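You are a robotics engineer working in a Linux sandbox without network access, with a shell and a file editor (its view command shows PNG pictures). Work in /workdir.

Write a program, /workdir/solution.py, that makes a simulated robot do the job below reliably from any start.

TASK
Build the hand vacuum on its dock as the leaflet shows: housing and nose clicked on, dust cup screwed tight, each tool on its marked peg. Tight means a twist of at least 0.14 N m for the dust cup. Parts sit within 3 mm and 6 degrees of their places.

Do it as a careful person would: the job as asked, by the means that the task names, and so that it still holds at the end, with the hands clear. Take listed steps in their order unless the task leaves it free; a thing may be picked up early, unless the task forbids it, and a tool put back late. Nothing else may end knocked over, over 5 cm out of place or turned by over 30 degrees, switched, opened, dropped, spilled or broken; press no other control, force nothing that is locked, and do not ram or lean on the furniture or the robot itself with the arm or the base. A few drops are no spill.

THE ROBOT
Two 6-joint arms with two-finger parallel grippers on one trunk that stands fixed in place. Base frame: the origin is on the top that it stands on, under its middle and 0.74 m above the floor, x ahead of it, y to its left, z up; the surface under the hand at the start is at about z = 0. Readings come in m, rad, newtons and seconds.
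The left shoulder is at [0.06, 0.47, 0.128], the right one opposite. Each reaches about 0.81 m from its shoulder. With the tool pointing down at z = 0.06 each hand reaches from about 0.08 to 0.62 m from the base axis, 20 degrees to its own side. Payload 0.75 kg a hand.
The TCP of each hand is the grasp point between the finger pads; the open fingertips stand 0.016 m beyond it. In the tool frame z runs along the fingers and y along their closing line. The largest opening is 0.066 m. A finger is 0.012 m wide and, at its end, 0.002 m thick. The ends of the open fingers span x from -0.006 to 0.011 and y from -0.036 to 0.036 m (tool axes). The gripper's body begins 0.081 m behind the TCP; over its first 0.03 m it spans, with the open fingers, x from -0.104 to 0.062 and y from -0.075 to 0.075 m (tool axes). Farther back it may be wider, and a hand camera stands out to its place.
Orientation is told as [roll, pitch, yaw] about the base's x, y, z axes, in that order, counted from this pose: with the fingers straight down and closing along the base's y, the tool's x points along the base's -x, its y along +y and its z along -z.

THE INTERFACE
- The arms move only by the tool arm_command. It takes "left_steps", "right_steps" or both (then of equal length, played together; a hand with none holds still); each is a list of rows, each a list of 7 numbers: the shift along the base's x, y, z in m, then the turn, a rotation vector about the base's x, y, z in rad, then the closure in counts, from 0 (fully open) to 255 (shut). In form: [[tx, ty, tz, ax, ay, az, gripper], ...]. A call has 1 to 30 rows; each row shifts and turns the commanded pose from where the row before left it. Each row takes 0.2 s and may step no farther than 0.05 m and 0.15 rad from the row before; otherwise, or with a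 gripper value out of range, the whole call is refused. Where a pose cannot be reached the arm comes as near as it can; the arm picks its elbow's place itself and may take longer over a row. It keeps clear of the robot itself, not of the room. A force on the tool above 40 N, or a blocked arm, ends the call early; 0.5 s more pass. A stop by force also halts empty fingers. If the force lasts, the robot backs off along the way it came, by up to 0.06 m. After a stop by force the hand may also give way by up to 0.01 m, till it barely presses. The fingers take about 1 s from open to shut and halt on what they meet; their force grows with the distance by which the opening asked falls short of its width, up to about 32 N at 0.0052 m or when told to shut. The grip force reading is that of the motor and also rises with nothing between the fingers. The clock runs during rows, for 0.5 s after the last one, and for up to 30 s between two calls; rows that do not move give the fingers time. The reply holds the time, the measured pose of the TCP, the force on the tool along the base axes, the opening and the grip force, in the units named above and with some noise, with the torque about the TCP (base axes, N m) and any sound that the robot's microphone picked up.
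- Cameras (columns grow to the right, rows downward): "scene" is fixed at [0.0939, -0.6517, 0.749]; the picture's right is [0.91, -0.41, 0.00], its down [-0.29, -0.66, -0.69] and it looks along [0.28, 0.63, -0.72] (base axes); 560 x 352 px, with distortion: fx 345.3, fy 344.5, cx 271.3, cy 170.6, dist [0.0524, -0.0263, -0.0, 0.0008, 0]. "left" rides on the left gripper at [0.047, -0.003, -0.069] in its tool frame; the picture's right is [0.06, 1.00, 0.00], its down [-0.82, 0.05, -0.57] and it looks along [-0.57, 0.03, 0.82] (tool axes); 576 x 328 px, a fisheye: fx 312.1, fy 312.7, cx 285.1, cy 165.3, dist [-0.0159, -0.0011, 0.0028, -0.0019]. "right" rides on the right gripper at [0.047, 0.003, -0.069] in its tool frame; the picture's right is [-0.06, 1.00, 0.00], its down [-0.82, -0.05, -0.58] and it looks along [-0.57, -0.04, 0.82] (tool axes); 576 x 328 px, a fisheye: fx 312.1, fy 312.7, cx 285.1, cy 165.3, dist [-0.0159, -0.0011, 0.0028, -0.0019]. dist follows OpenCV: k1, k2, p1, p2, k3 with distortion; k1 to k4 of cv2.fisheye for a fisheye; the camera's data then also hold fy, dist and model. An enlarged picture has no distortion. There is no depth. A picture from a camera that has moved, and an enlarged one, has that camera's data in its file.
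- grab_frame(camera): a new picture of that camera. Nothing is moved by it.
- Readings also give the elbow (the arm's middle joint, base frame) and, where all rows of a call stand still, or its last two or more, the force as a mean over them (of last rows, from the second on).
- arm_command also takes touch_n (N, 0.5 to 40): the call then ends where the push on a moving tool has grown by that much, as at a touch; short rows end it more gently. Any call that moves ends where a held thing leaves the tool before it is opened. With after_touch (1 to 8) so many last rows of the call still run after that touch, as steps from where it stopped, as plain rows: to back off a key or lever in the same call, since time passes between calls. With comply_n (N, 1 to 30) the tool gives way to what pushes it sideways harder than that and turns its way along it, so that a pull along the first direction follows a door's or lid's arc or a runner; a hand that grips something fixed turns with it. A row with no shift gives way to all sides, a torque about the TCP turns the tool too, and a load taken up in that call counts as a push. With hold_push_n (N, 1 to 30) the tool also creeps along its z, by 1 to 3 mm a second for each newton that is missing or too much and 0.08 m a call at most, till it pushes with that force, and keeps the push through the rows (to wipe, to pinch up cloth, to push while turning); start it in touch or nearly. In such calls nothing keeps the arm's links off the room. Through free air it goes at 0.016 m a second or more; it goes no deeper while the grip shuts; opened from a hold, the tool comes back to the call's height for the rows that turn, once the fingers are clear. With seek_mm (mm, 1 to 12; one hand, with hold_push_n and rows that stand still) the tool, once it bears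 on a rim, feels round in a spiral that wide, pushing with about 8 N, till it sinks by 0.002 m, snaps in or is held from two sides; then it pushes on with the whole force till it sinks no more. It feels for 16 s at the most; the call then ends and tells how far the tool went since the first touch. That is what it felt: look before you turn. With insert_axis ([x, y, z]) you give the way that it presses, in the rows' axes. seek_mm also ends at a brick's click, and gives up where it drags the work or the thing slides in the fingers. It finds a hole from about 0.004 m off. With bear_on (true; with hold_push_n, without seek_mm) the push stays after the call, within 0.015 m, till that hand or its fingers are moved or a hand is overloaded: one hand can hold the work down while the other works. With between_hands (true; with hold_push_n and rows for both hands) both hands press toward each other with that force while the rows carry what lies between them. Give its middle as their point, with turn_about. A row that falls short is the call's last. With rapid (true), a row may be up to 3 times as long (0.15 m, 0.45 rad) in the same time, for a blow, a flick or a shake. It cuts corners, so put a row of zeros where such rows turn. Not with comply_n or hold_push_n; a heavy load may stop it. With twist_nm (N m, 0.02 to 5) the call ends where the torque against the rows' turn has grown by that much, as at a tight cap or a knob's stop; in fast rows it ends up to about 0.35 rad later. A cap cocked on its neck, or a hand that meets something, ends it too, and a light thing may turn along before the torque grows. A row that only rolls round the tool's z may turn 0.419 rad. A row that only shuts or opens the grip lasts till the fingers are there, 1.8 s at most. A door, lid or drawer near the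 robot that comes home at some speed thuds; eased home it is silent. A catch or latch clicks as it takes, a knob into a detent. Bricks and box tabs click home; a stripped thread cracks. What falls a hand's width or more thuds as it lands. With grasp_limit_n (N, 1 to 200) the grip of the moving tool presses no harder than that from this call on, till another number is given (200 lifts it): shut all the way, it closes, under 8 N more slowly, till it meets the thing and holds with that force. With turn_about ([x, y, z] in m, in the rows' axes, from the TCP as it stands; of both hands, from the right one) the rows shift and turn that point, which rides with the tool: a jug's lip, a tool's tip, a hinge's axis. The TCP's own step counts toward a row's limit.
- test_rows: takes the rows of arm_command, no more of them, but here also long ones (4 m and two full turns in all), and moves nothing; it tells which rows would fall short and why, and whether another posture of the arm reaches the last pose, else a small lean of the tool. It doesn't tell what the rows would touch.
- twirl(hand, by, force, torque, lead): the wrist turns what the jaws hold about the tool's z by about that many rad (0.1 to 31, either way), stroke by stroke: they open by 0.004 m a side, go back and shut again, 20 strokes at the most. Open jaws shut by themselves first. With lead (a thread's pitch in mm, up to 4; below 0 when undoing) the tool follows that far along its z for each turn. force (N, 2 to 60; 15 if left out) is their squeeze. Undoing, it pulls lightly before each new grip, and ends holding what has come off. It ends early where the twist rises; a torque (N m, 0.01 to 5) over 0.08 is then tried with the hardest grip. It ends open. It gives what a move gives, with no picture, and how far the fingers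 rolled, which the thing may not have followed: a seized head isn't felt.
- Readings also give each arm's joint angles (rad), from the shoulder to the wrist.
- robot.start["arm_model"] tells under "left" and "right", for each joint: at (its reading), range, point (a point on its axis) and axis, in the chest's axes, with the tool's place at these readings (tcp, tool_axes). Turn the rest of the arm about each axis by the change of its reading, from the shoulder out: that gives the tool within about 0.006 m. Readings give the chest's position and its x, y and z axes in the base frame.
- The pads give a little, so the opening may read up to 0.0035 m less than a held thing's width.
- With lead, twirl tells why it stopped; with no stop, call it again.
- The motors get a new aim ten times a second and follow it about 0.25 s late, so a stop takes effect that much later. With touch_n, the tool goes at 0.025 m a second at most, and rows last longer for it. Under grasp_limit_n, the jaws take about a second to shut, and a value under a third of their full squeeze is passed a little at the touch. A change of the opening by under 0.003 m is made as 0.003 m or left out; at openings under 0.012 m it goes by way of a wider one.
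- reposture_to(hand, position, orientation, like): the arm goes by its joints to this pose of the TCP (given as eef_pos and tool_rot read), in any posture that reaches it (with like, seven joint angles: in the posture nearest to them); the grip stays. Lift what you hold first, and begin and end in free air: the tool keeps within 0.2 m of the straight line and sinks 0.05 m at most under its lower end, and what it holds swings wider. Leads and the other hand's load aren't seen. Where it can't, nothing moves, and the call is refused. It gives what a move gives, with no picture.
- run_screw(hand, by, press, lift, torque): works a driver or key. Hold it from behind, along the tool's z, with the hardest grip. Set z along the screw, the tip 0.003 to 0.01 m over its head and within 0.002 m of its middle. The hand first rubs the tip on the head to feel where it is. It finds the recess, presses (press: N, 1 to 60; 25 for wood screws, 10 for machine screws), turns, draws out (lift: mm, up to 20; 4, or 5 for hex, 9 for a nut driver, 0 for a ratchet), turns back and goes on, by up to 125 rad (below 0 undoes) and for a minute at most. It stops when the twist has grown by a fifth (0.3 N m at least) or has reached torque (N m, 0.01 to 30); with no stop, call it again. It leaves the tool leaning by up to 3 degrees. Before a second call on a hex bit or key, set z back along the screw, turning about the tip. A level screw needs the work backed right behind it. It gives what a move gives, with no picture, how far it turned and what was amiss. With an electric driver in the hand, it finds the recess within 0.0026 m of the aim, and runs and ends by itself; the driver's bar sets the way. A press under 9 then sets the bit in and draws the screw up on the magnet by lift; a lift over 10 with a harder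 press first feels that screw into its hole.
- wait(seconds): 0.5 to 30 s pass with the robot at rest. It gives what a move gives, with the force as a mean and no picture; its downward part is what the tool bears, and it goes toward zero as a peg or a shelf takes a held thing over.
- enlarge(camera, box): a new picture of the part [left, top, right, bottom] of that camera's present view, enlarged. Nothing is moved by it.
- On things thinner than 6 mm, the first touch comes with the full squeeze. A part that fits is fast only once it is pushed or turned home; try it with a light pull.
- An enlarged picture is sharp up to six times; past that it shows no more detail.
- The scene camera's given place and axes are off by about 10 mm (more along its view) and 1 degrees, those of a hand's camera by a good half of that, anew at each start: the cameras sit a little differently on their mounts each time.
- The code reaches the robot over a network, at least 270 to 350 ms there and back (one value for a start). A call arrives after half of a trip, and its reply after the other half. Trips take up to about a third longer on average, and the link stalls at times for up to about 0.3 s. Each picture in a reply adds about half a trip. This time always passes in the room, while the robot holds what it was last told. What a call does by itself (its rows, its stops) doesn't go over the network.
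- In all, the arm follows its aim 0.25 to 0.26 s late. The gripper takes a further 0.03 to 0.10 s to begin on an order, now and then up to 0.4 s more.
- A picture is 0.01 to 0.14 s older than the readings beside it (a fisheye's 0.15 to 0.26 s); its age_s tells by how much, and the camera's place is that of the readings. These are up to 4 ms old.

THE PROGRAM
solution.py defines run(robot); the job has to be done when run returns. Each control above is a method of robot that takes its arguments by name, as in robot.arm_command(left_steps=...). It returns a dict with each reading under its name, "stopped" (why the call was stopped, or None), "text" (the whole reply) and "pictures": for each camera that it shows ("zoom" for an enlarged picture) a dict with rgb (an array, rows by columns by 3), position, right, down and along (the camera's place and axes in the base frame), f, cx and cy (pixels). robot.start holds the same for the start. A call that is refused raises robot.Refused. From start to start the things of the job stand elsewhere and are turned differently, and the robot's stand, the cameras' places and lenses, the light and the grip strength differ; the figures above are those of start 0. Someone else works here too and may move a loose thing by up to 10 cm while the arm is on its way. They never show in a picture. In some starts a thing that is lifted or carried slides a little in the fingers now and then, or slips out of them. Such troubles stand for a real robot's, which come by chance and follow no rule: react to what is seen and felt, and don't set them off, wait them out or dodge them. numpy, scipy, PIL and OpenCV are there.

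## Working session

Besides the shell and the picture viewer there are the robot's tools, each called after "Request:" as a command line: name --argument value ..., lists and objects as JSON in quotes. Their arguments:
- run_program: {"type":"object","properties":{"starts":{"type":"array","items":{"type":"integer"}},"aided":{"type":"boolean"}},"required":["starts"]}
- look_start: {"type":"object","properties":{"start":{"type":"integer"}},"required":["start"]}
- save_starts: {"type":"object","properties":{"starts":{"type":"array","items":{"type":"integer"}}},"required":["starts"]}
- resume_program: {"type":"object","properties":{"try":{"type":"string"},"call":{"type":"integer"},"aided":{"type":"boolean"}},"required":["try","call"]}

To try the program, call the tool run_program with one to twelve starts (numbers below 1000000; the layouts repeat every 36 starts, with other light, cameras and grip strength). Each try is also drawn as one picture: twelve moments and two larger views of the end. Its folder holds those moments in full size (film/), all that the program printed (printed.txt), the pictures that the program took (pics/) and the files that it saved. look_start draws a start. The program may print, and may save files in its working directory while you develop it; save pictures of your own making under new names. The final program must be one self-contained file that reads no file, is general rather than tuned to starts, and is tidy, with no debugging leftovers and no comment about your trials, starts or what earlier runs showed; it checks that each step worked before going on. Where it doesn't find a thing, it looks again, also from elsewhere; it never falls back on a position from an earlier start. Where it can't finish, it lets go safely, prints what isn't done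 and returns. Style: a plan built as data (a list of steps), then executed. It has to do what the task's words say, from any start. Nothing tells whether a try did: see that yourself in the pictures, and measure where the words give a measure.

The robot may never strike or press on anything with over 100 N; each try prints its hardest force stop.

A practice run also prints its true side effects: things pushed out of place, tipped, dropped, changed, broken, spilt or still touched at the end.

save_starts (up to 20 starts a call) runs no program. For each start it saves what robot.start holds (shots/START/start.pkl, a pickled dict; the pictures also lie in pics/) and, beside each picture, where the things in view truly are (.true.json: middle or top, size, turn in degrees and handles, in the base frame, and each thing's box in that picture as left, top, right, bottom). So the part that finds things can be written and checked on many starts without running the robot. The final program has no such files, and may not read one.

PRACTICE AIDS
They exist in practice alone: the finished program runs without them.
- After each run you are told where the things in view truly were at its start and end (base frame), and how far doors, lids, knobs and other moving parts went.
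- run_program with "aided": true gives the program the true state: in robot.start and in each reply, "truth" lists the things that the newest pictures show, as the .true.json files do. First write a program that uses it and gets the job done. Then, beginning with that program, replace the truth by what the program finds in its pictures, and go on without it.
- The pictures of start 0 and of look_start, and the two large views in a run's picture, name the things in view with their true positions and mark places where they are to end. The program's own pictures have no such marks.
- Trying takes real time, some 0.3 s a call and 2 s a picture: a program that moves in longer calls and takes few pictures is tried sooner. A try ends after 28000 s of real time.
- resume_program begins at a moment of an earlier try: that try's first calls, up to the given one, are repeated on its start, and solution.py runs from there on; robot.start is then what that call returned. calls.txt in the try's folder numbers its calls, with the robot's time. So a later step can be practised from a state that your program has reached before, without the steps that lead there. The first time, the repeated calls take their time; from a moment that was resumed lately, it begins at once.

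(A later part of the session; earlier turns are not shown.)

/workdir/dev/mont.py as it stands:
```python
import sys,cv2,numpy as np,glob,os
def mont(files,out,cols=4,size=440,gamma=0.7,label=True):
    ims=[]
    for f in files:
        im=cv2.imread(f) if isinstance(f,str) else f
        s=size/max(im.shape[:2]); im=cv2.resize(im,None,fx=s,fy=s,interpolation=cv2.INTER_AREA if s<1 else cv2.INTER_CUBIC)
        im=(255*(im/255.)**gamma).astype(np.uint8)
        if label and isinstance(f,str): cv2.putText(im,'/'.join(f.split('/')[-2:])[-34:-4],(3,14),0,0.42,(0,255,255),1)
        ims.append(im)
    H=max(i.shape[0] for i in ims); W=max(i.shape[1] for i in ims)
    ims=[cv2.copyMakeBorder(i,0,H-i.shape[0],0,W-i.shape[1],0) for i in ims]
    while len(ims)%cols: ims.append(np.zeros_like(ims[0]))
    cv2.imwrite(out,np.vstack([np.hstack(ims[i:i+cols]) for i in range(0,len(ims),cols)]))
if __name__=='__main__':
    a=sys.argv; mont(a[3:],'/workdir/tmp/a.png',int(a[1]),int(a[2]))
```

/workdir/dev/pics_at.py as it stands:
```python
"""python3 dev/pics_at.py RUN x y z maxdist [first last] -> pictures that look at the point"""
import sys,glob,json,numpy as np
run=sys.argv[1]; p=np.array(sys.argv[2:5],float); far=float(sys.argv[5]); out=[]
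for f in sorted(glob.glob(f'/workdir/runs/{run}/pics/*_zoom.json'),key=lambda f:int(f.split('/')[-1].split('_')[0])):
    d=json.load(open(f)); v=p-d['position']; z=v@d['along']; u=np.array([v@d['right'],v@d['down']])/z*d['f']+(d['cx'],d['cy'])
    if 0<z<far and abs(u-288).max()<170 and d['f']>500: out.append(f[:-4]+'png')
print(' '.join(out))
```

Request:
run_program --starts '[312,313,314,315,316,317,318,319,320,321,322,323]'

```text
start 312: the program ran to its end; ended at 1076 s after 537 calls; force stops 0; side effects: none; picture: runs/036_start312/film.png
truly, at the start (base frame, m): charging dock middle [0.315, -0.03, 0.029], turned -90.0 degrees; battery handle middle [0.184, 0.218, 0.047], turned -45.0 degrees; fan motor middle [0.208, 0.021, 0.032], turned 72.0 degrees; foam filter middle [0.444, -0.023, 0.023], turned 70.0 degrees; pleated filter middle [0.411, 0.289, 0.03], turned -124.0 degrees; mesh shroud middle [0.207, -0.119, 0.038], turned -122.0 degrees; slot nozzle middle [0.477, -0.09, 0.055], turned -22.0 degrees; dusting brush middle [0.402, -0.312, 0.038], turned 118.0 degrees; wide nozzle middle [0.32, -0.261, 0.041], turned -173.0 degrees; motor housing middle [0.328, 0.203, 0.037], turned 35.0 degrees; dust cup middle [0.23, -0.334, 0.037], turned -18.0 degrees; nose cone middle [0.51, -0.392, 0.026], turned 89.0 degrees; hand vacuum board middle [0.335, -0.03, 0.006], turned -90.0 degrees; hand vacuum leaflet middle [0.612, -0.015, 0.133], turned -90.0 degrees
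truly, at the end (base frame, m): charging dock middle [0.315, -0.03, 0.029], turned -90.0 degrees; battery handle middle [0.315, 0.036, 0.063], turned 13.0 degrees; fan motor middle [0.315, 0.036, 0.106], turned 33.0 degrees; pleated filter middle [0.315, 0.036, 0.174], turned 171.0 degrees; mesh shroud middle [0.315, 0.036, 0.172], turned -92.0 degrees; slot nozzle middle [0.323, -0.031, 0.071], turned 89.0 degrees; dusting brush middle [0.323, -0.077, 0.054], turned 97.0 degrees; wide nozzle middle [0.323, -0.122, 0.057], turned -90.0 degrees; motor housing middle [0.315, 0.036, 0.127], turned 76.0 degrees; dust cup middle [0.315, 0.036, 0.178], turned 68.0 degrees; nose cone middle [0.315, 0.036, 0.227], turned 178.0 degrees
Done: find the dock and the parts
Done: keep the parts from rolling off the board
Done: put the battery handle on the dock
Done: put the fan motor on the battery handle
Done: put the motor housing on the battery handle
Done: click the motor housing home
Done: put the foam filter on the motor housing
Done: put the pleated filter on the motor housing
Done: put the mesh shroud on the motor housing
Done: put the dust cup on the motor housing
Done: screw the dust cup tight
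Setback: the nose cone is no longer where it was
Done: put the nose cone on the dust cup
Done: click the nose cone home
Done: put the slot nozzle on the dock
Done: put the dusting brush on the dock
Done: put the wide nozzle on the dock
Done: look over the work

start 313: the program ran to its end; ended at 1261 s after 633 calls; force stops 0; side effects: none; picture: runs/036_start313/film.png
truly, at the start (base frame, m): charging dock middle [0.316, 0.01, 0.029], turned 7.0 degrees; battery handle middle [0.204, 0.155, 0.047], turned -17.0 degrees; fan motor middle [0.251, 0.258, 0.032], turned -136.0 degrees; foam filter middle [0.439, 0.167, 0.023], turned -65.0 degrees; pleated filter middle [0.431, 0.286, 0.03], turned 5.0 degrees; mesh shroud middle [0.136, -0.163, 0.021], turned 83.0 degrees; slot nozzle middle [0.442, -0.165, 0.055], turned 162.0 degrees; dusting brush middle [0.432, -0.517, 0.026], turned 6.0 degrees; wide nozzle middle [0.343, -0.299, 0.041], turned 139.0 degrees; motor housing middle [0.358, 0.306, 0.037], turned 90.0 degrees; dust cup middle [0.164, -0.27, 0.034], turned -151.0 degrees; nose cone middle [0.298, -0.405, 0.03], turned -36.0 degrees; hand vacuum board middle [0.335, -0.03, 0.006], turned -90.0 degrees; hand vacuum leaflet middle [0.608, -0.058, 0.133], turned -91.0 degrees
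truly, at the end (base frame, m): charging dock middle [0.316, 0.01, 0.029], turned 7.0 degrees; battery handle middle [0.252, 0.002, 0.063], turned 21.0 degrees; fan motor middle [0.252, 0.002, 0.106], turned 152.0 degrees; foam filter middle [0.252, 0.002, 0.145], turned -114.0 degrees; pleated filter middle [0.252, 0.002, 0.174], turned -26.0 degrees; mesh shroud middle [0.252, 0.003, 0.172], turned -58.0 degrees; slot nozzle middle [0.317, 0.019, 0.071], turned -173.0 degrees; dusting brush middle [0.362, 0.024, 0.054], turned -115.0 degrees; wide nozzle middle [0.407, 0.03, 0.057], turned -173.0 degrees; motor housing middle [0.252, 0.002, 0.127], turned 169.0 degrees; dust cup middle [0.252, 0.003, 0.178], turned -86.0 degrees; nose cone middle [0.252, 0.003, 0.227], turned 105.0 degrees
Done: find the dock and the parts
Done: keep the parts from rolling off the board
Done: put the battery handle on the dock
Done: put the fan motor on the battery handle
Done: put the motor housing on the battery handle
Done: click the motor housing home
Done: put the foam filter on the motor housing
Done: put the pleated filter on the motor housing
Done: put the mesh shroud on the motor housing
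Done: put the dust cup on the motor housing
Done: screw the dust cup tight
Done: put the nose cone on the dust cup
Done: click the nose cone home
Done: put the slot nozzle on the dock
Done: put the dusting brush on the dock
Setback: the wide nozzle cannot be set down with this grip
Done: put the wide nozzle on the dock
Done: look over the work

start 314: the program ran to its end; ended at 1223 s after 597 calls; force stops 0; side effects: none; picture: runs/036_start314/film.png
truly, at the start (base frame, m): charging dock middle [0.315, -0.03, 0.029], turned -90.0 degrees; battery handle middle [0.218, 0.31, 0.047], turned -139.0 degrees; fan motor middle [0.152, 0.21, 0.024], turned 103.0 degrees; foam filter middle [0.405, -0.111, 0.023], turned -37.0 degrees; pleated filter middle [0.376, 0.4, 0.015], turned 2.0 degrees; mesh shroud middle [0.233, -0.196, 0.038], turned -8.0 degrees; slot nozzle middle [0.444, -0.194, 0.055], turned -170.0 degrees; dusting brush middle [0.405, -0.297, 0.038], turned 158.0 degrees; wide nozzle middle [0.422, -0.411, 0.041], turned 174.0 degrees; motor housing middle [0.468, 0.217, 0.037], turned 50.0 degrees; dust cup middle [0.178, -0.314, 0.037], turned 147.0 degrees; nose cone middle [0.325, -0.254, 0.03], turned -90.0 degrees; hand vacuum board middle [0.335, -0.03, 0.006], turned -90.0 degrees; hand vacuum leaflet middle [0.605, -0.03, 0.133], turned -90.0 degrees
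truly, at the end (base frame, m): charging dock middle [0.315, -0.03, 0.029], turned -90.0 degrees; battery handle middle [0.314, 0.035, 0.063], turned -97.0 degrees; fan motor middle [0.314, 0.035, 0.106], turned 106.0 degrees; foam filter middle [0.313, 0.035, 0.145], turned 5.0 degrees; pleated filter middle [0.314, 0.034, 0.174], turned 108.0 degrees; mesh shroud middle [0.313, 0.034, 0.172], turned 22.0 degrees; slot nozzle middle [0.323, -0.032, 0.071], turned -90.0 degrees; dusting brush middle [0.323, -0.077, 0.054], turned -82.0 degrees; wide nozzle middle [0.324, -0.122, 0.057], turned -90.0 degrees; motor housing middle [0.314, 0.035, 0.127], turned 167.0 degrees; dust cup middle [0.314, 0.035, 0.178], turned -99.0 degrees; nose cone middle [0.314, 0.035, 0.227], turned -80.0 degrees
Done: find the dock and the parts
Done: keep the parts from rolling off the board
Setback: the left arm was stopped: stopped in row 11 (left hand): the held thing left the tool; the commanded pose is now the measured one
Done: put the battery handle on the dock
Done: put the fan motor on the battery handle
Done: put the motor housing on the battery handle
Done: click the motor housing home
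Done: put the foam filter on the motor housing
Done: put the pleated filter on the motor housing
Done: put the mesh shroud on the motor housing
Done: put the dust cup on the motor housing
Done: screw the dust cup tight
Done: put the nose cone on the dust cup
Done: click the nose cone home
Done: put the slot nozzle on the dock
Done: put the dusting brush on the dock
Done: put the wide nozzle on the dock
Done: look over the work

start 315: the program ran to its end; ended at 1137 s after 577 calls; force stops 0; side effects: none; picture: runs/036_start315/film.png
truly, at the start (base frame, m): charging dock middle [0.329, 0.019, 0.029], turned -176.0 degrees; battery handle middle [0.276, 0.26, 0.047], turned -52.0 degrees; fan motor middle [0.255, 0.387, 0.032], turned 165.0 degrees; foam filter middle [0.375, 0.227, 0.023], turned 96.0 degrees; pleated filter middle [0.285, 0.19, 0.03], turned -175.0 degrees; mesh shroud middle [0.262, -0.287, 0.038], turned -78.0 degrees; slot nozzle middle [0.434, -0.081, 0.055], turned -128.0 degrees; dusting brush middle [0.321, -0.19, 0.038], turned 36.0 degrees; wide nozzle middle [0.432, -0.383, 0.012], turned 108.0 degrees; motor housing middle [0.337, 0.452, 0.037], turned -147.0 degrees; dust cup middle [0.212, -0.173, 0.037], turned -178.0 degrees; nose cone middle [0.404, -0.164, 0.03], turned -129.0 degrees; hand vacuum board middle [0.335, 0.07, 0.006], turned -90.0 degrees; hand vacuum leaflet middle [0.614, 0.08, 0.133], turned -90.0 degrees
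truly, at the end (base frame, m): charging dock middle [0.33, 0.02, 0.029], turned -176.0 degrees; battery handle middle [0.394, 0.023, 0.063], turned -12.0 degrees; fan motor middle [0.394, 0.023, 0.106], turned 34.0 degrees; foam filter middle [0.395, 0.023, 0.145], turned 39.0 degrees; pleated filter middle [0.394, 0.023, 0.174], turned 145.0 degrees; mesh shroud middle [0.395, 0.024, 0.172], turned -148.0 degrees; slot nozzle middle [0.328, 0.012, 0.071], turned -177.0 degrees; dusting brush middle [0.284, 0.008, 0.054], turned 80.0 degrees; wide nozzle middle [0.238, 0.006, 0.057], turned 4.0 degrees; motor housing middle [0.394, 0.023, 0.127], turned -20.0 degrees; dust cup middle [0.394, 0.023, 0.178], turned 18.0 degrees; nose cone middle [0.394, 0.023, 0.227], turned -145.0 degrees
Done: find the dock and the parts
Done: keep the parts from rolling off the board
Done: put the battery handle on the dock
Done: put the fan motor on the battery handle
Done: put the motor housing on the battery handle
Done: click the motor housing home
Done: put the foam filter on the motor housing
Done: put the pleated filter on the motor housing
Done: put the mesh shroud on the motor housing
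Done: put the dust cup on the motor housing
Done: screw the dust cup tight
Done: put the nose cone on the dust cup
Done: click the nose cone home
Done: put the slot nozzle on the dock
Done: put the dusting brush on the dock
Done: put the wide nozzle on the dock
Done: look over the work

start 316: the program ran to its end; ended at 1116 s after 542 calls; force stops 0; side effects: none; picture: runs/036_start316/film.png
truly, at the start (base frame, m): charging dock middle [0.304, -0.03, 0.029], turned -89.0 degrees; battery handle middle [0.184, 0.149, 0.047], turned 153.0 degrees; fan motor middle [0.189, 0.266, 0.032], turned -70.0 degrees; foam filter middle [0.453, 0.09, 0.023], turned 121.0 degrees; pleated filter middle [0.314, 0.313, 0.03], turned -138.0 degrees; mesh shroud middle [0.112, -0.199, 0.021], turned 88.0 degrees; slot nozzle middle [0.419, -0.096, 0.055], turned 90.0 degrees; dusting brush middle [0.342, -0.3, 0.038], turned -170.0 degrees; wide nozzle middle [0.481, -0.448, 0.012], turned -90.0 degrees; motor housing middle [0.344, 0.208, 0.037], turned -88.0 degrees; dust cup middle [0.19, -0.374, 0.037], turned -32.0 degrees; nose cone middle [0.327, -0.403, 0.03], turned 166.0 degrees; hand vacuum board middle [0.324, -0.03, 0.006], turned -89.0 degrees; hand vacuum leaflet middle [0.608, -0.023, 0.133], turned -91.0 degrees
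truly, at the end (base frame, m): charging dock middle [0.304, -0.03, 0.029], turned -89.0 degrees; battery handle middle [0.303, 0.036, 0.063], turned 127.0 degrees; fan motor middle [0.303, 0.036, 0.106], turned -128.0 degrees; foam filter middle [0.303, 0.036, 0.145], turned -30.0 degrees; pleated filter middle [0.303, 0.036, 0.174], turned -105.0 degrees; mesh shroud middle [0.303, 0.036, 0.172], turned -49.0 degrees; slot nozzle middle [0.313, -0.031, 0.071], turned 91.0 degrees; dusting brush middle [0.314, -0.076, 0.054], turned -58.0 degrees; wide nozzle middle [0.315, -0.121, 0.057], turned -89.0 degrees; motor housing middle [0.303, 0.036, 0.127], turned 133.0 degrees; dust cup middle [0.303, 0.036, 0.178], turned -14.0 degrees; nose cone middle [0.303, 0.036, 0.227], turned 107.0 degrees
Done: find the dock and the parts
Done: keep the parts from rolling off the board
Done: put the battery handle on the dock
Done: put the fan motor on the battery handle
Done: put the motor housing on the battery handle
Done: click the motor housing home
Setback: the foam filter or its place is not where it should be seen
Done: put the pleated filter on the motor housing
Done: put the mesh shroud on the motor housing
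Done: put the dust cup on the motor housing
Setback: something holds the right arm back
Done: screw the dust cup tight
Done: put the nose cone on the dust cup
Done: click the nose cone home
Done: put the slot nozzle on the dock
Done: put the dusting brush on the dock
Done: put the wide nozzle on the dock
Done: look over the work

start 317: the program ran to its end; ended at 1135 s after 571 calls; force stops 0; side effects: none; picture: runs/036_start317/film.png
truly, at the start (base frame, m): charging dock middle [0.352, -0.038, 0.029], turned -72.0 degrees; battery handle middle [0.262, 0.343, 0.047], turned 165.0 degrees; fan motor middle [0.185, 0.276, 0.032], turned 17.0 degrees; foam filter middle [0.43, 0.151, 0.023], turned -150.0 degrees; pleated filter middle [0.539, 0.273, 0.015], turned 91.0 degrees; mesh shroud middle [0.215, -0.192, 0.038], turned -20.0 degrees; slot nozzle middle [0.376, -0.206, 0.055], turned 0.0 degrees; dusting brush middle [0.469, -0.408, 0.038], turned -32.0 degrees; wide nozzle middle [0.385, -0.338, 0.041], turned -16.0 degrees; motor housing middle [0.376, 0.333, 0.037], turned -75.0 degrees; dust cup middle [0.24, -0.359, 0.037], turned -13.0 degrees; nose cone middle [0.302, -0.435, 0.026], turned 0.0 degrees; hand vacuum board middle [0.335, -0.03, 0.006], turned -90.0 degrees; hand vacuum leaflet middle [0.605, -0.03, 0.133], turned -90.0 degrees
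truly, at the end (base frame, m): charging dock middle [0.352, -0.038, 0.029], turned -72.0 degrees; battery handle middle [0.332, 0.024, 0.063], turned -168.0 degrees; fan motor middle [0.333, 0.024, 0.106], turned -45.0 degrees; foam filter middle [0.332, 0.025, 0.145], turned -103.0 degrees; pleated filter middle [0.332, 0.025, 0.174], turned -52.0 degrees; mesh shroud middle [0.332, 0.024, 0.172], turned -71.0 degrees; slot nozzle middle [0.361, -0.037, 0.071], turned 108.0 degrees; dusting brush middle [0.375, -0.08, 0.054], turned -8.0 degrees; wide nozzle middle [0.389, -0.122, 0.057], turned 108.0 degrees; motor housing middle [0.332, 0.024, 0.127], turned 46.0 degrees; dust cup middle [0.332, 0.024, 0.178], turned 73.0 degrees; nose cone middle [0.332, 0.024, 0.227], turned 168.0 degrees
Done: find the dock and the parts
Done: keep the parts from rolling off the board
Done: put the battery handle on the dock
Done: put the fan motor on the battery handle
Done: put the motor housing on the battery handle
Done: click the motor housing home
Done: put the foam filter on the motor housing
Done: put the pleated filter on the motor housing
Done: put the mesh shroud on the motor housing
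Done: put the dust cup on the motor housing
Done: screw the dust cup tight
Done: put the nose cone on the dust cup
Done: click the nose cone home
Done: put the slot nozzle on the dock
Done: put the dusting brush on the dock
Done: put the wide nozzle on the dock
Done: look over the work

start 318: the program ran to its end; ended at 1015 s after 506 calls; force stops 0; side effects: none; picture: runs/036_start318/film.png
truly, at the start (base frame, m): charging dock middle [0.306, -0.026, 0.029], turned -90.0 degrees; battery handle middle [0.216, 0.218, 0.047], turned 180.0 degrees; fan motor middle [0.195, 0.288, 0.032], turned 65.0 degrees; foam filter middle [0.405, 0.067, 0.023], turned -23.0 degrees; pleated filter middle [0.443, 0.223, 0.03], turned 28.0 degrees; mesh shroud middle [0.21, -0.131, 0.038], turned 22.0 degrees; slot nozzle middle [0.448, -0.049, 0.055], turned 60.0 degrees; dusting brush middle [0.429, -0.354, 0.038], turned 138.0 degrees; wide nozzle middle [0.299, -0.291, 0.041], turned -25.0 degrees; motor housing middle [0.314, 0.34, 0.037], turned -114.0 degrees; dust cup middle [0.234, -0.365, 0.037], turned 164.0 degrees; nose cone middle [0.419, -0.283, 0.03], turned 144.0 degrees; hand vacuum board middle [0.326, -0.026, 0.006], turned -90.0 degrees; hand vacuum leaflet middle [0.61, -0.033, 0.133], turned -89.0 degrees
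truly, at the end (base frame, m): charging dock middle [0.306, -0.026, 0.029], turned -90.0 degrees; battery handle middle [0.306, 0.04, 0.063], turned -155.0 degrees; fan motor middle [0.306, 0.039, 0.106], turned 5.0 degrees; foam filter middle [0.306, 0.04, 0.145], turned -4.0 degrees; pleated filter middle [0.307, 0.04, 0.174], turned -29.0 degrees; mesh shroud middle [0.307, 0.04, 0.172], turned 57.0 degrees; slot nozzle middle [0.314, -0.027, 0.071], turned 89.0 degrees; dusting brush middle [0.315, -0.072, 0.054], turned 162.0 degrees; wide nozzle middle [0.315, -0.118, 0.057], turned 90.0 degrees; motor housing middle [0.306, 0.04, 0.127], turned 161.0 degrees; dust cup middle [0.306, 0.04, 0.178], turned 131.0 degrees; nose cone middle [0.306, 0.04, 0.227], turned -116.0 degrees
Done: find the dock and the parts
Done: keep the parts from rolling off the board
Done: put the battery handle on the dock
Done: put the fan motor on the battery handle
Done: put the motor housing on the battery handle
Done: click the motor housing home
Done: put the foam filter on the motor housing
Done: put the pleated filter on the motor housing
Done: put the mesh shroud on the motor housing
Done: put the dust cup on the motor housing
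Done: screw the dust cup tight
Done: put the nose cone on the dust cup
Done: click the nose cone home
Done: put the slot nozzle on the dock
Done: put the dusting brush on the dock
Done: put the wide nozzle on the dock
Done: look over the work

start 319: the program ran to its end; ended at 1267 s after 626 calls; force stops 0; side effects: none; picture: runs/036_start319/film.png
truly, at the start (base frame, m): charging dock middle [0.371, -0.056, 0.029], turned 3.0 degrees; battery handle middle [0.186, 0.285, 0.047], turned 4.0 degrees; fan motor middle [0.131, 0.071, 0.019], turned 71.0 degrees; foam filter middle [0.379, 0.131, 0.023], turned 49.0 degrees; pleated filter middle [0.428, 0.202, 0.03], turned 54.0 degrees; mesh shroud middle [0.258, -0.404, 0.038], turned -82.0 degrees; slot nozzle middle [0.433, -0.19, 0.055], turned 3.0 degrees; dusting brush middle [0.381, -0.418, 0.038], turned -29.0 degrees; wide nozzle middle [0.527, -0.355, 0.012], turned -10.0 degrees; motor housing middle [0.359, 0.354, 0.037], turned 154.0 degrees; dust cup middle [0.186, -0.274, 0.037], turned 152.0 degrees; nose cone middle [0.29, -0.237, 0.03], turned -116.0 degrees; hand vacuum board middle [0.335, -0.03, 0.006], turned -90.0 degrees; hand vacuum leaflet middle [0.605, -0.03, 0.133], turned -90.0 degrees
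truly, at the end (base frame, m): charging dock middle [0.371, -0.056, 0.029], turned 3.0 degrees; battery handle middle [0.306, -0.06, 0.063], turned -77.0 degrees; fan motor middle [0.306, -0.06, 0.106], turned 169.0 degrees; foam filter middle [0.306, -0.059, 0.145], turned -23.0 degrees; pleated filter middle [0.306, -0.059, 0.174], turned -28.0 degrees; mesh shroud middle [0.306, -0.059, 0.172], turned -96.0 degrees; slot nozzle middle [0.373, -0.049, 0.071], turned 5.0 degrees; dusting brush middle [0.418, -0.046, 0.054], turned 35.0 degrees; wide nozzle middle [0.463, -0.043, 0.057], turned -177.0 degrees; motor housing middle [0.306, -0.06, 0.127], turned -26.0 degrees; dust cup middle [0.306, -0.06, 0.178], turned -99.0 degrees; nose cone middle [0.306, -0.06, 0.227], turned -142.0 degrees
Done: find the dock and the parts
Done: keep the parts from rolling off the board
Done: put the battery handle on the dock
Done: put the fan motor on the battery handle
Done: put the motor housing on the battery handle
Done: click the motor housing home
Done: put the foam filter on the motor housing
Done: put the pleated filter on the motor housing
Done: put the mesh shroud on the motor housing
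Done: put the dust cup on the motor housing
Done: screw the dust cup tight
Done: put the nose cone on the dust cup
Done: click the nose cone home
Done: put the slot nozzle on the dock
Done: put the dusting brush on the dock
Done: put the wide nozzle on the dock
Done: look over the work

start 320: the program ran to its end; ended at 1083 s after 538 calls; force stops 0; side effects: none; picture: runs/036_start320/film.png
truly, at the start (base frame, m): charging dock middle [0.315, -0.03, 0.029], turned -90.0 degrees; battery handle middle [0.281, 0.146, 0.047], turned -86.0 degrees; fan motor middle [0.243, 0.301, 0.032], turned 40.0 degrees; foam filter middle [0.4, 0.135, 0.023], turned 107.0 degrees; pleated filter middle [0.41, 0.312, 0.03], turned 128.0 degrees; mesh shroud middle [0.22, -0.009, 0.038], turned 168.0 degrees; slot nozzle middle [0.454, -0.211, 0.055], turned -2.0 degrees; dusting brush middle [0.451, -0.537, 0.026], turned -27.0 degrees; wide nozzle middle [0.3, -0.26, 0.041], turned -81.0 degrees; motor housing middle [0.416, 0.242, 0.037], turned 116.0 degrees; dust cup middle [0.221, -0.389, 0.037], turned 40.0 degrees; nose cone middle [0.324, -0.404, 0.03], turned -73.0 degrees; hand vacuum board middle [0.335, -0.03, 0.006], turned -90.0 degrees; hand vacuum leaflet middle [0.605, -0.03, 0.133], turned -90.0 degrees
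truly, at the end (base frame, m): charging dock middle [0.315, -0.03, 0.029], turned -90.0 degrees; battery handle middle [0.315, 0.036, 0.063], turned -105.0 degrees; fan motor middle [0.315, 0.036, 0.106], turned -22.0 degrees; foam filter middle [0.315, 0.036, 0.145], turned 94.0 degrees; pleated filter middle [0.315, 0.036, 0.174], turned 61.0 degrees; mesh shroud middle [0.315, 0.037, 0.172], turned 138.0 degrees; slot nozzle middle [0.324, -0.031, 0.071], turned 91.0 degrees; dusting brush middle [0.324, -0.076, 0.054], turned -114.0 degrees; wide nozzle middle [0.324, -0.121, 0.057], turned -91.0 degrees; motor housing middle [0.315, 0.036, 0.127], turned 73.0 degrees; dust cup middle [0.315, 0.036, 0.178], turned 71.0 degrees; nose cone middle [0.315, 0.036, 0.227], turned -96.0 degrees
Done: find the dock and the parts
Done: keep the parts from rolling off the board
Done: put the battery handle on the dock
Done: put the fan motor on the battery handle
Done: put the motor housing on the battery handle
Done: click the motor housing home
Done: put the foam filter on the motor housing
Done: put the pleated filter on the motor housing
Done: put the mesh shroud on the motor housing
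Done: put the dust cup on the motor housing
Done: screw the dust cup tight
Done: put the nose cone on the dust cup
Done: click the nose cone home
Done: put the slot nozzle on the dock
Done: put the dusting brush on the dock
Done: put the wide nozzle on the dock
Done: look over the work

start 321: the program ran to its end; ended at 1093 s after 552 calls; force stops 0; side effects: none; picture: runs/036_start321/film.png
truly, at the start (base frame, m): charging dock middle [0.377, -0.046, 0.029], turned -94.0 degrees; battery handle middle [0.213, -0.044, 0.047], turned -86.0 degrees; fan motor middle [0.231, 0.253, 0.032], turned -138.0 degrees; foam filter middle [0.322, 0.162, 0.023], turned -107.0 degrees; pleated filter middle [0.349, 0.336, 0.03], turned 38.0 degrees; mesh shroud middle [0.213, -0.115, 0.038], turned -11.0 degrees; slot nozzle middle [0.326, -0.224, 0.055], turned 92.0 degrees; dusting brush middle [0.365, -0.416, 0.038], turned 111.0 degrees; wide nozzle middle [0.469, -0.362, 0.041], turned -126.0 degrees; motor housing middle [0.481, 0.278, 0.037], turned 109.0 degrees; dust cup middle [0.231, -0.292, 0.037], turned 82.0 degrees; nose cone middle [0.286, -0.43, 0.027], turned 75.0 degrees; hand vacuum board middle [0.335, -0.03, 0.006], turned -90.0 degrees; hand vacuum leaflet middle [0.605, -0.03, 0.133], turned -90.0 degrees
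truly, at the end (base frame, m): charging dock middle [0.377, -0.046, 0.029], turned -94.0 degrees; battery handle middle [0.382, 0.019, 0.063], turned -61.0 degrees; fan motor middle [0.382, 0.019, 0.106], turned -86.0 degrees; foam filter middle [0.382, 0.018, 0.145], turned -27.0 degrees; pleated filter middle [0.382, 0.018, 0.174], turned -52.0 degrees; mesh shroud middle [0.382, 0.018, 0.172], turned 51.0 degrees; slot nozzle middle [0.385, -0.048, 0.071], turned 86.0 degrees; dusting brush middle [0.381, -0.093, 0.054], turned 117.0 degrees; wide nozzle middle [0.378, -0.138, 0.057], turned -95.0 degrees; motor housing middle [0.382, 0.019, 0.127], turned 61.0 degrees; dust cup middle [0.382, 0.019, 0.178], turned 3.0 degrees; nose cone middle [0.382, 0.019, 0.227], turned -126.0 degrees
Done: find the dock and the parts
Done: keep the parts from rolling off the board
Done: put the battery handle on the dock
Done: put the fan motor on the battery handle
Done: put the motor housing on the battery handle
Done: click the motor housing home
Done: put the foam filter on the motor housing
Done: put the pleated filter on the motor housing
Done: put the mesh shroud on the motor housing
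Done: put the dust cup on the motor housing
Done: screw the dust cup tight
Done: put the nose cone on the dust cup
Done: click the nose cone home
Done: put the slot nozzle on the dock
Done: put the dusting brush on the dock
Done: put the wide nozzle on the dock
Done: look over the work

start 322: the program ran to its end; ended at 1466 s after 746 calls; force stops 0; side effects: none; picture: runs/036_start322/film.png
truly, at the start (base frame, m): charging dock middle [0.312, -0.014, 0.029], turned -90.0 degrees; battery handle middle [0.12, 0.173, 0.025], turned -95.0 degrees; fan motor middle [0.275, 0.155, 0.032], turned 11.0 degrees; foam filter middle [0.433, 0.176, 0.023], turned 77.0 degrees; pleated filter middle [0.316, 0.222, 0.03], turned 146.0 degrees; mesh shroud middle [0.215, -0.18, 0.038], turned 89.0 degrees; slot nozzle middle [0.464, -0.025, 0.055], turned -47.0 degrees; dusting brush middle [0.435, -0.34, 0.038], turned 166.0 degrees; wide nozzle middle [0.459, -0.4, 0.041], turned -112.0 degrees; motor housing middle [0.398, 0.34, 0.037], turned -131.0 degrees; dust cup middle [0.223, -0.378, 0.037], turned -1.0 degrees; nose cone middle [0.349, -0.277, 0.03], turned 80.0 degrees; hand vacuum board middle [0.332, -0.014, 0.006], turned -90.0 degrees; hand vacuum leaflet middle [0.605, -0.03, 0.133], turned -90.0 degrees
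truly, at the end (base frame, m): charging dock middle [0.312, -0.014, 0.029], turned -90.0 degrees; battery handle middle [0.311, 0.051, 0.063], turned 19.0 degrees; fan motor middle [0.311, 0.051, 0.106], turned -30.0 degrees; foam filter middle [0.311, 0.052, 0.145], turned 68.0 degrees; pleated filter middle [0.311, 0.051, 0.174], turned 94.0 degrees; mesh shroud middle [0.311, 0.052, 0.172], turned 155.0 degrees; slot nozzle middle [0.319, -0.016, 0.071], turned 90.0 degrees; dusting brush middle [0.32, -0.061, 0.054], turned -85.0 degrees; wide nozzle middle [0.321, -0.105, 0.057], turned -90.0 degrees; motor housing middle [0.311, 0.051, 0.127], turned 80.0 degrees; dust cup middle [0.311, 0.051, 0.178], turned 107.0 degrees; nose cone middle [0.311, 0.051, 0.227], turned 79.0 degrees
Done: find the dock and the parts
Done: keep the parts from rolling off the board
Done: put the battery handle on the dock
Done: put the fan motor on the battery handle
Done: put the motor housing on the battery handle
Done: click the motor housing home
Done: put the foam filter on the motor housing
Done: put the pleated filter on the motor housing
Done: put the mesh shroud on the motor housing
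Done: put the dust cup on the motor housing
Done: screw the dust cup tight
Done: put the nose cone on the dust cup
Done: click the nose cone home
Done: put the slot nozzle on the dock
Done: put the dusting brush on the dock
Setback: the right arm was stopped: stopped in row 5 (right hand): the held thing left the tool; the commanded pose is now the measured one
Setback: the wide nozzle is nowhere to be seen
Setback: the wide nozzle or its place is not where it should be seen
Done: put the wide nozzle on the dock
Done: look over the work

start 323: the program ran to its end; ended at 1075 s after 531 calls; force stops 0; side effects: none; picture: runs/036_start323/film.png
truly, at the start (base frame, m): charging dock middle [0.315, -0.03, 0.029], turned -90.0 degrees; battery handle middle [0.209, -0.079, 0.047], turned -170.0 degrees; fan motor middle [0.135, 0.087, 0.02], turned 90.0 degrees; foam filter middle [0.414, 0.056, 0.023], turned -81.0 degrees; pleated filter middle [0.466, 0.278, 0.03], turned -4.0 degrees; mesh shroud middle [0.259, -0.465, 0.021], turned 1.0 degrees; slot nozzle middle [0.472, -0.085, 0.055], turned -114.0 degrees; dusting brush middle [0.527, -0.395, 0.017], turned -98.0 degrees; wide nozzle middle [0.29, -0.313, 0.041], turned 33.0 degrees; motor housing middle [0.344, 0.204, 0.037], turned -169.0 degrees; dust cup middle [0.222, -0.331, 0.037], turned -165.0 degrees; nose cone middle [0.407, -0.418, 0.03], turned 67.0 degrees; hand vacuum board middle [0.335, -0.03, 0.006], turned -90.0 degrees; hand vacuum leaflet middle [0.605, -0.03, 0.133], turned -90.0 degrees
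truly, at the end (base frame, m): charging dock middle [0.315, -0.03, 0.029], turned -90.0 degrees; battery handle middle [0.315, 0.035, 0.063], turned -119.0 degrees; fan motor middle [0.316, 0.036, 0.106], turned -54.0 degrees; foam filter middle [0.316, 0.035, 0.145], turned -68.0 degrees; pleated filter middle [0.316, 0.035, 0.174], turned -68.0 degrees; mesh shroud middle [0.316, 0.035, 0.172], turned 130.0 degrees; slot nozzle middle [0.323, -0.032, 0.071], turned -89.0 degrees; dusting brush middle [0.323, -0.076, 0.054], turned 34.0 degrees; wide nozzle middle [0.323, -0.121, 0.057], turned 89.0 degrees; motor housing middle [0.315, 0.035, 0.127], turned 53.0 degrees; dust cup middle [0.315, 0.035, 0.178], turned 106.0 degrees; nose cone middle [0.315, 0.035, 0.227], turned 51.0 degrees
Done: find the dock and the parts
Done: keep the parts from rolling off the board
Done: put the battery handle on the dock
Done: put the fan motor on the battery handle
Done: put the motor housing on the battery handle
Done: click the motor housing home
Done: put the foam filter on the motor housing
Done: put the pleated filter on the motor housing
Done: put the mesh shroud on the motor housing
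Done: put the dust cup on the motor housing
Done: screw the dust cup tight
Done: put the nose cone on the dust cup
Done: click the nose cone home
Done: put the slot nozzle on the dock
Done: put the dusting brush on the dock
Done: put the wide nozzle on the dock
Done: look over the work
```

```bash
cd /workdir; F=($(python3 dev/pics_at.py 036_start312 0.315 0.036 0.16 0.4)); python3 dev/mont.py 5 256 ${F[@]:4:5}; cat runs/03[456]_start*/printed.txt | grep "Setback\|Not done\|undone" | sed -E 's/the (left|right) arm/an arm/; s/stopped in row [0-9]+ \([a-z ]+\): //; s/; the comm.*//; s/the (battery handle|fan motor|motor housing|foam filter|pleated filter|mesh shroud|dust cup|nose cone|slot nozzle|dusting brush|wide nozzle)/PART/' | sort | uniq -c | sort -rn; grep -l "held thing left" runs/03[456]_start*/printed.txt | wc -l; cmp solution.py tmp/final_v3.py && cmp solution.py runs/036_start323/solution.py && echo "solution.py is the file that ran"
```

```text
     11 Setback: an arm was stopped: the held thing left the tool
      5 Setback: PART is no longer where it was
      3 Setback: PART or its place is not where it should be seen
      3 Setback: PART cannot be set down with this grip
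      2 Setback: something holds an arm back
      2 Setback: PART does not sit in its place
      1 Setback: PART is nowhere to be seen
7
solution.py is the file that ran
```

View /workdir/tmp/a.png

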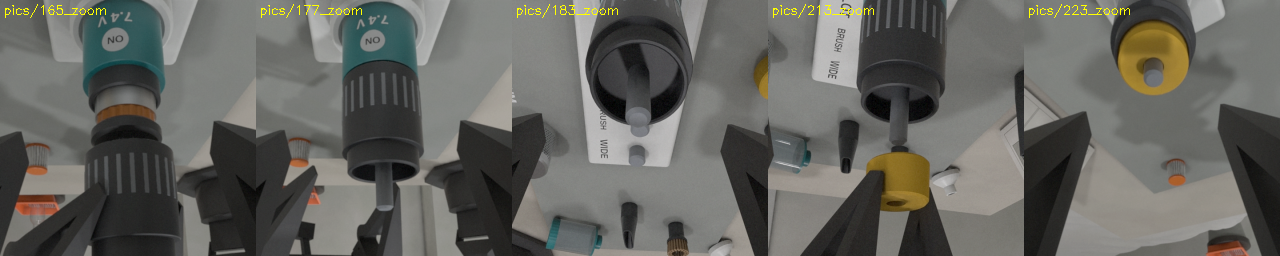

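View /workdir/runs/036_start322/film.png

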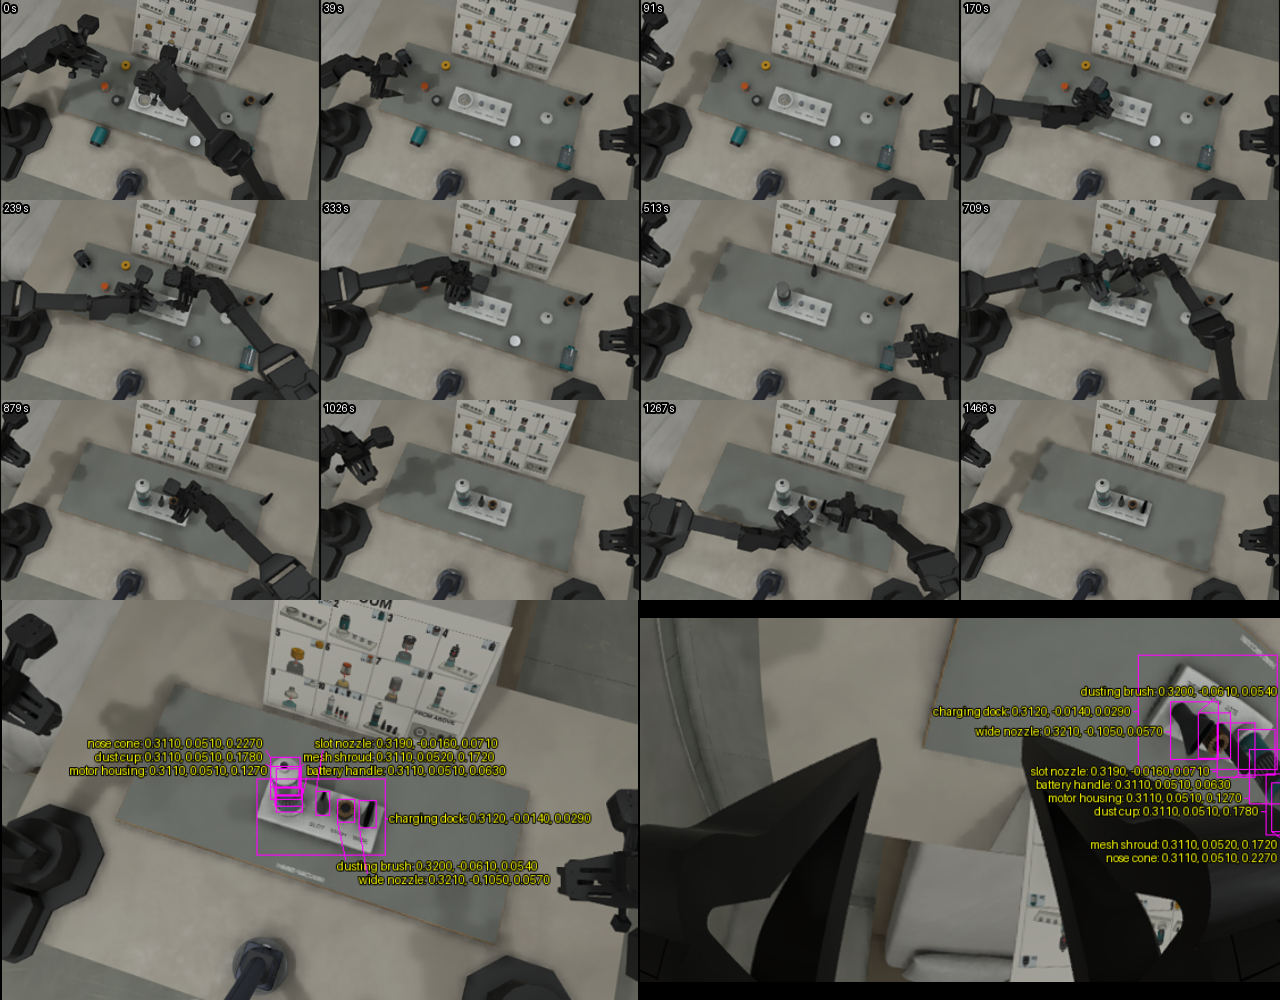

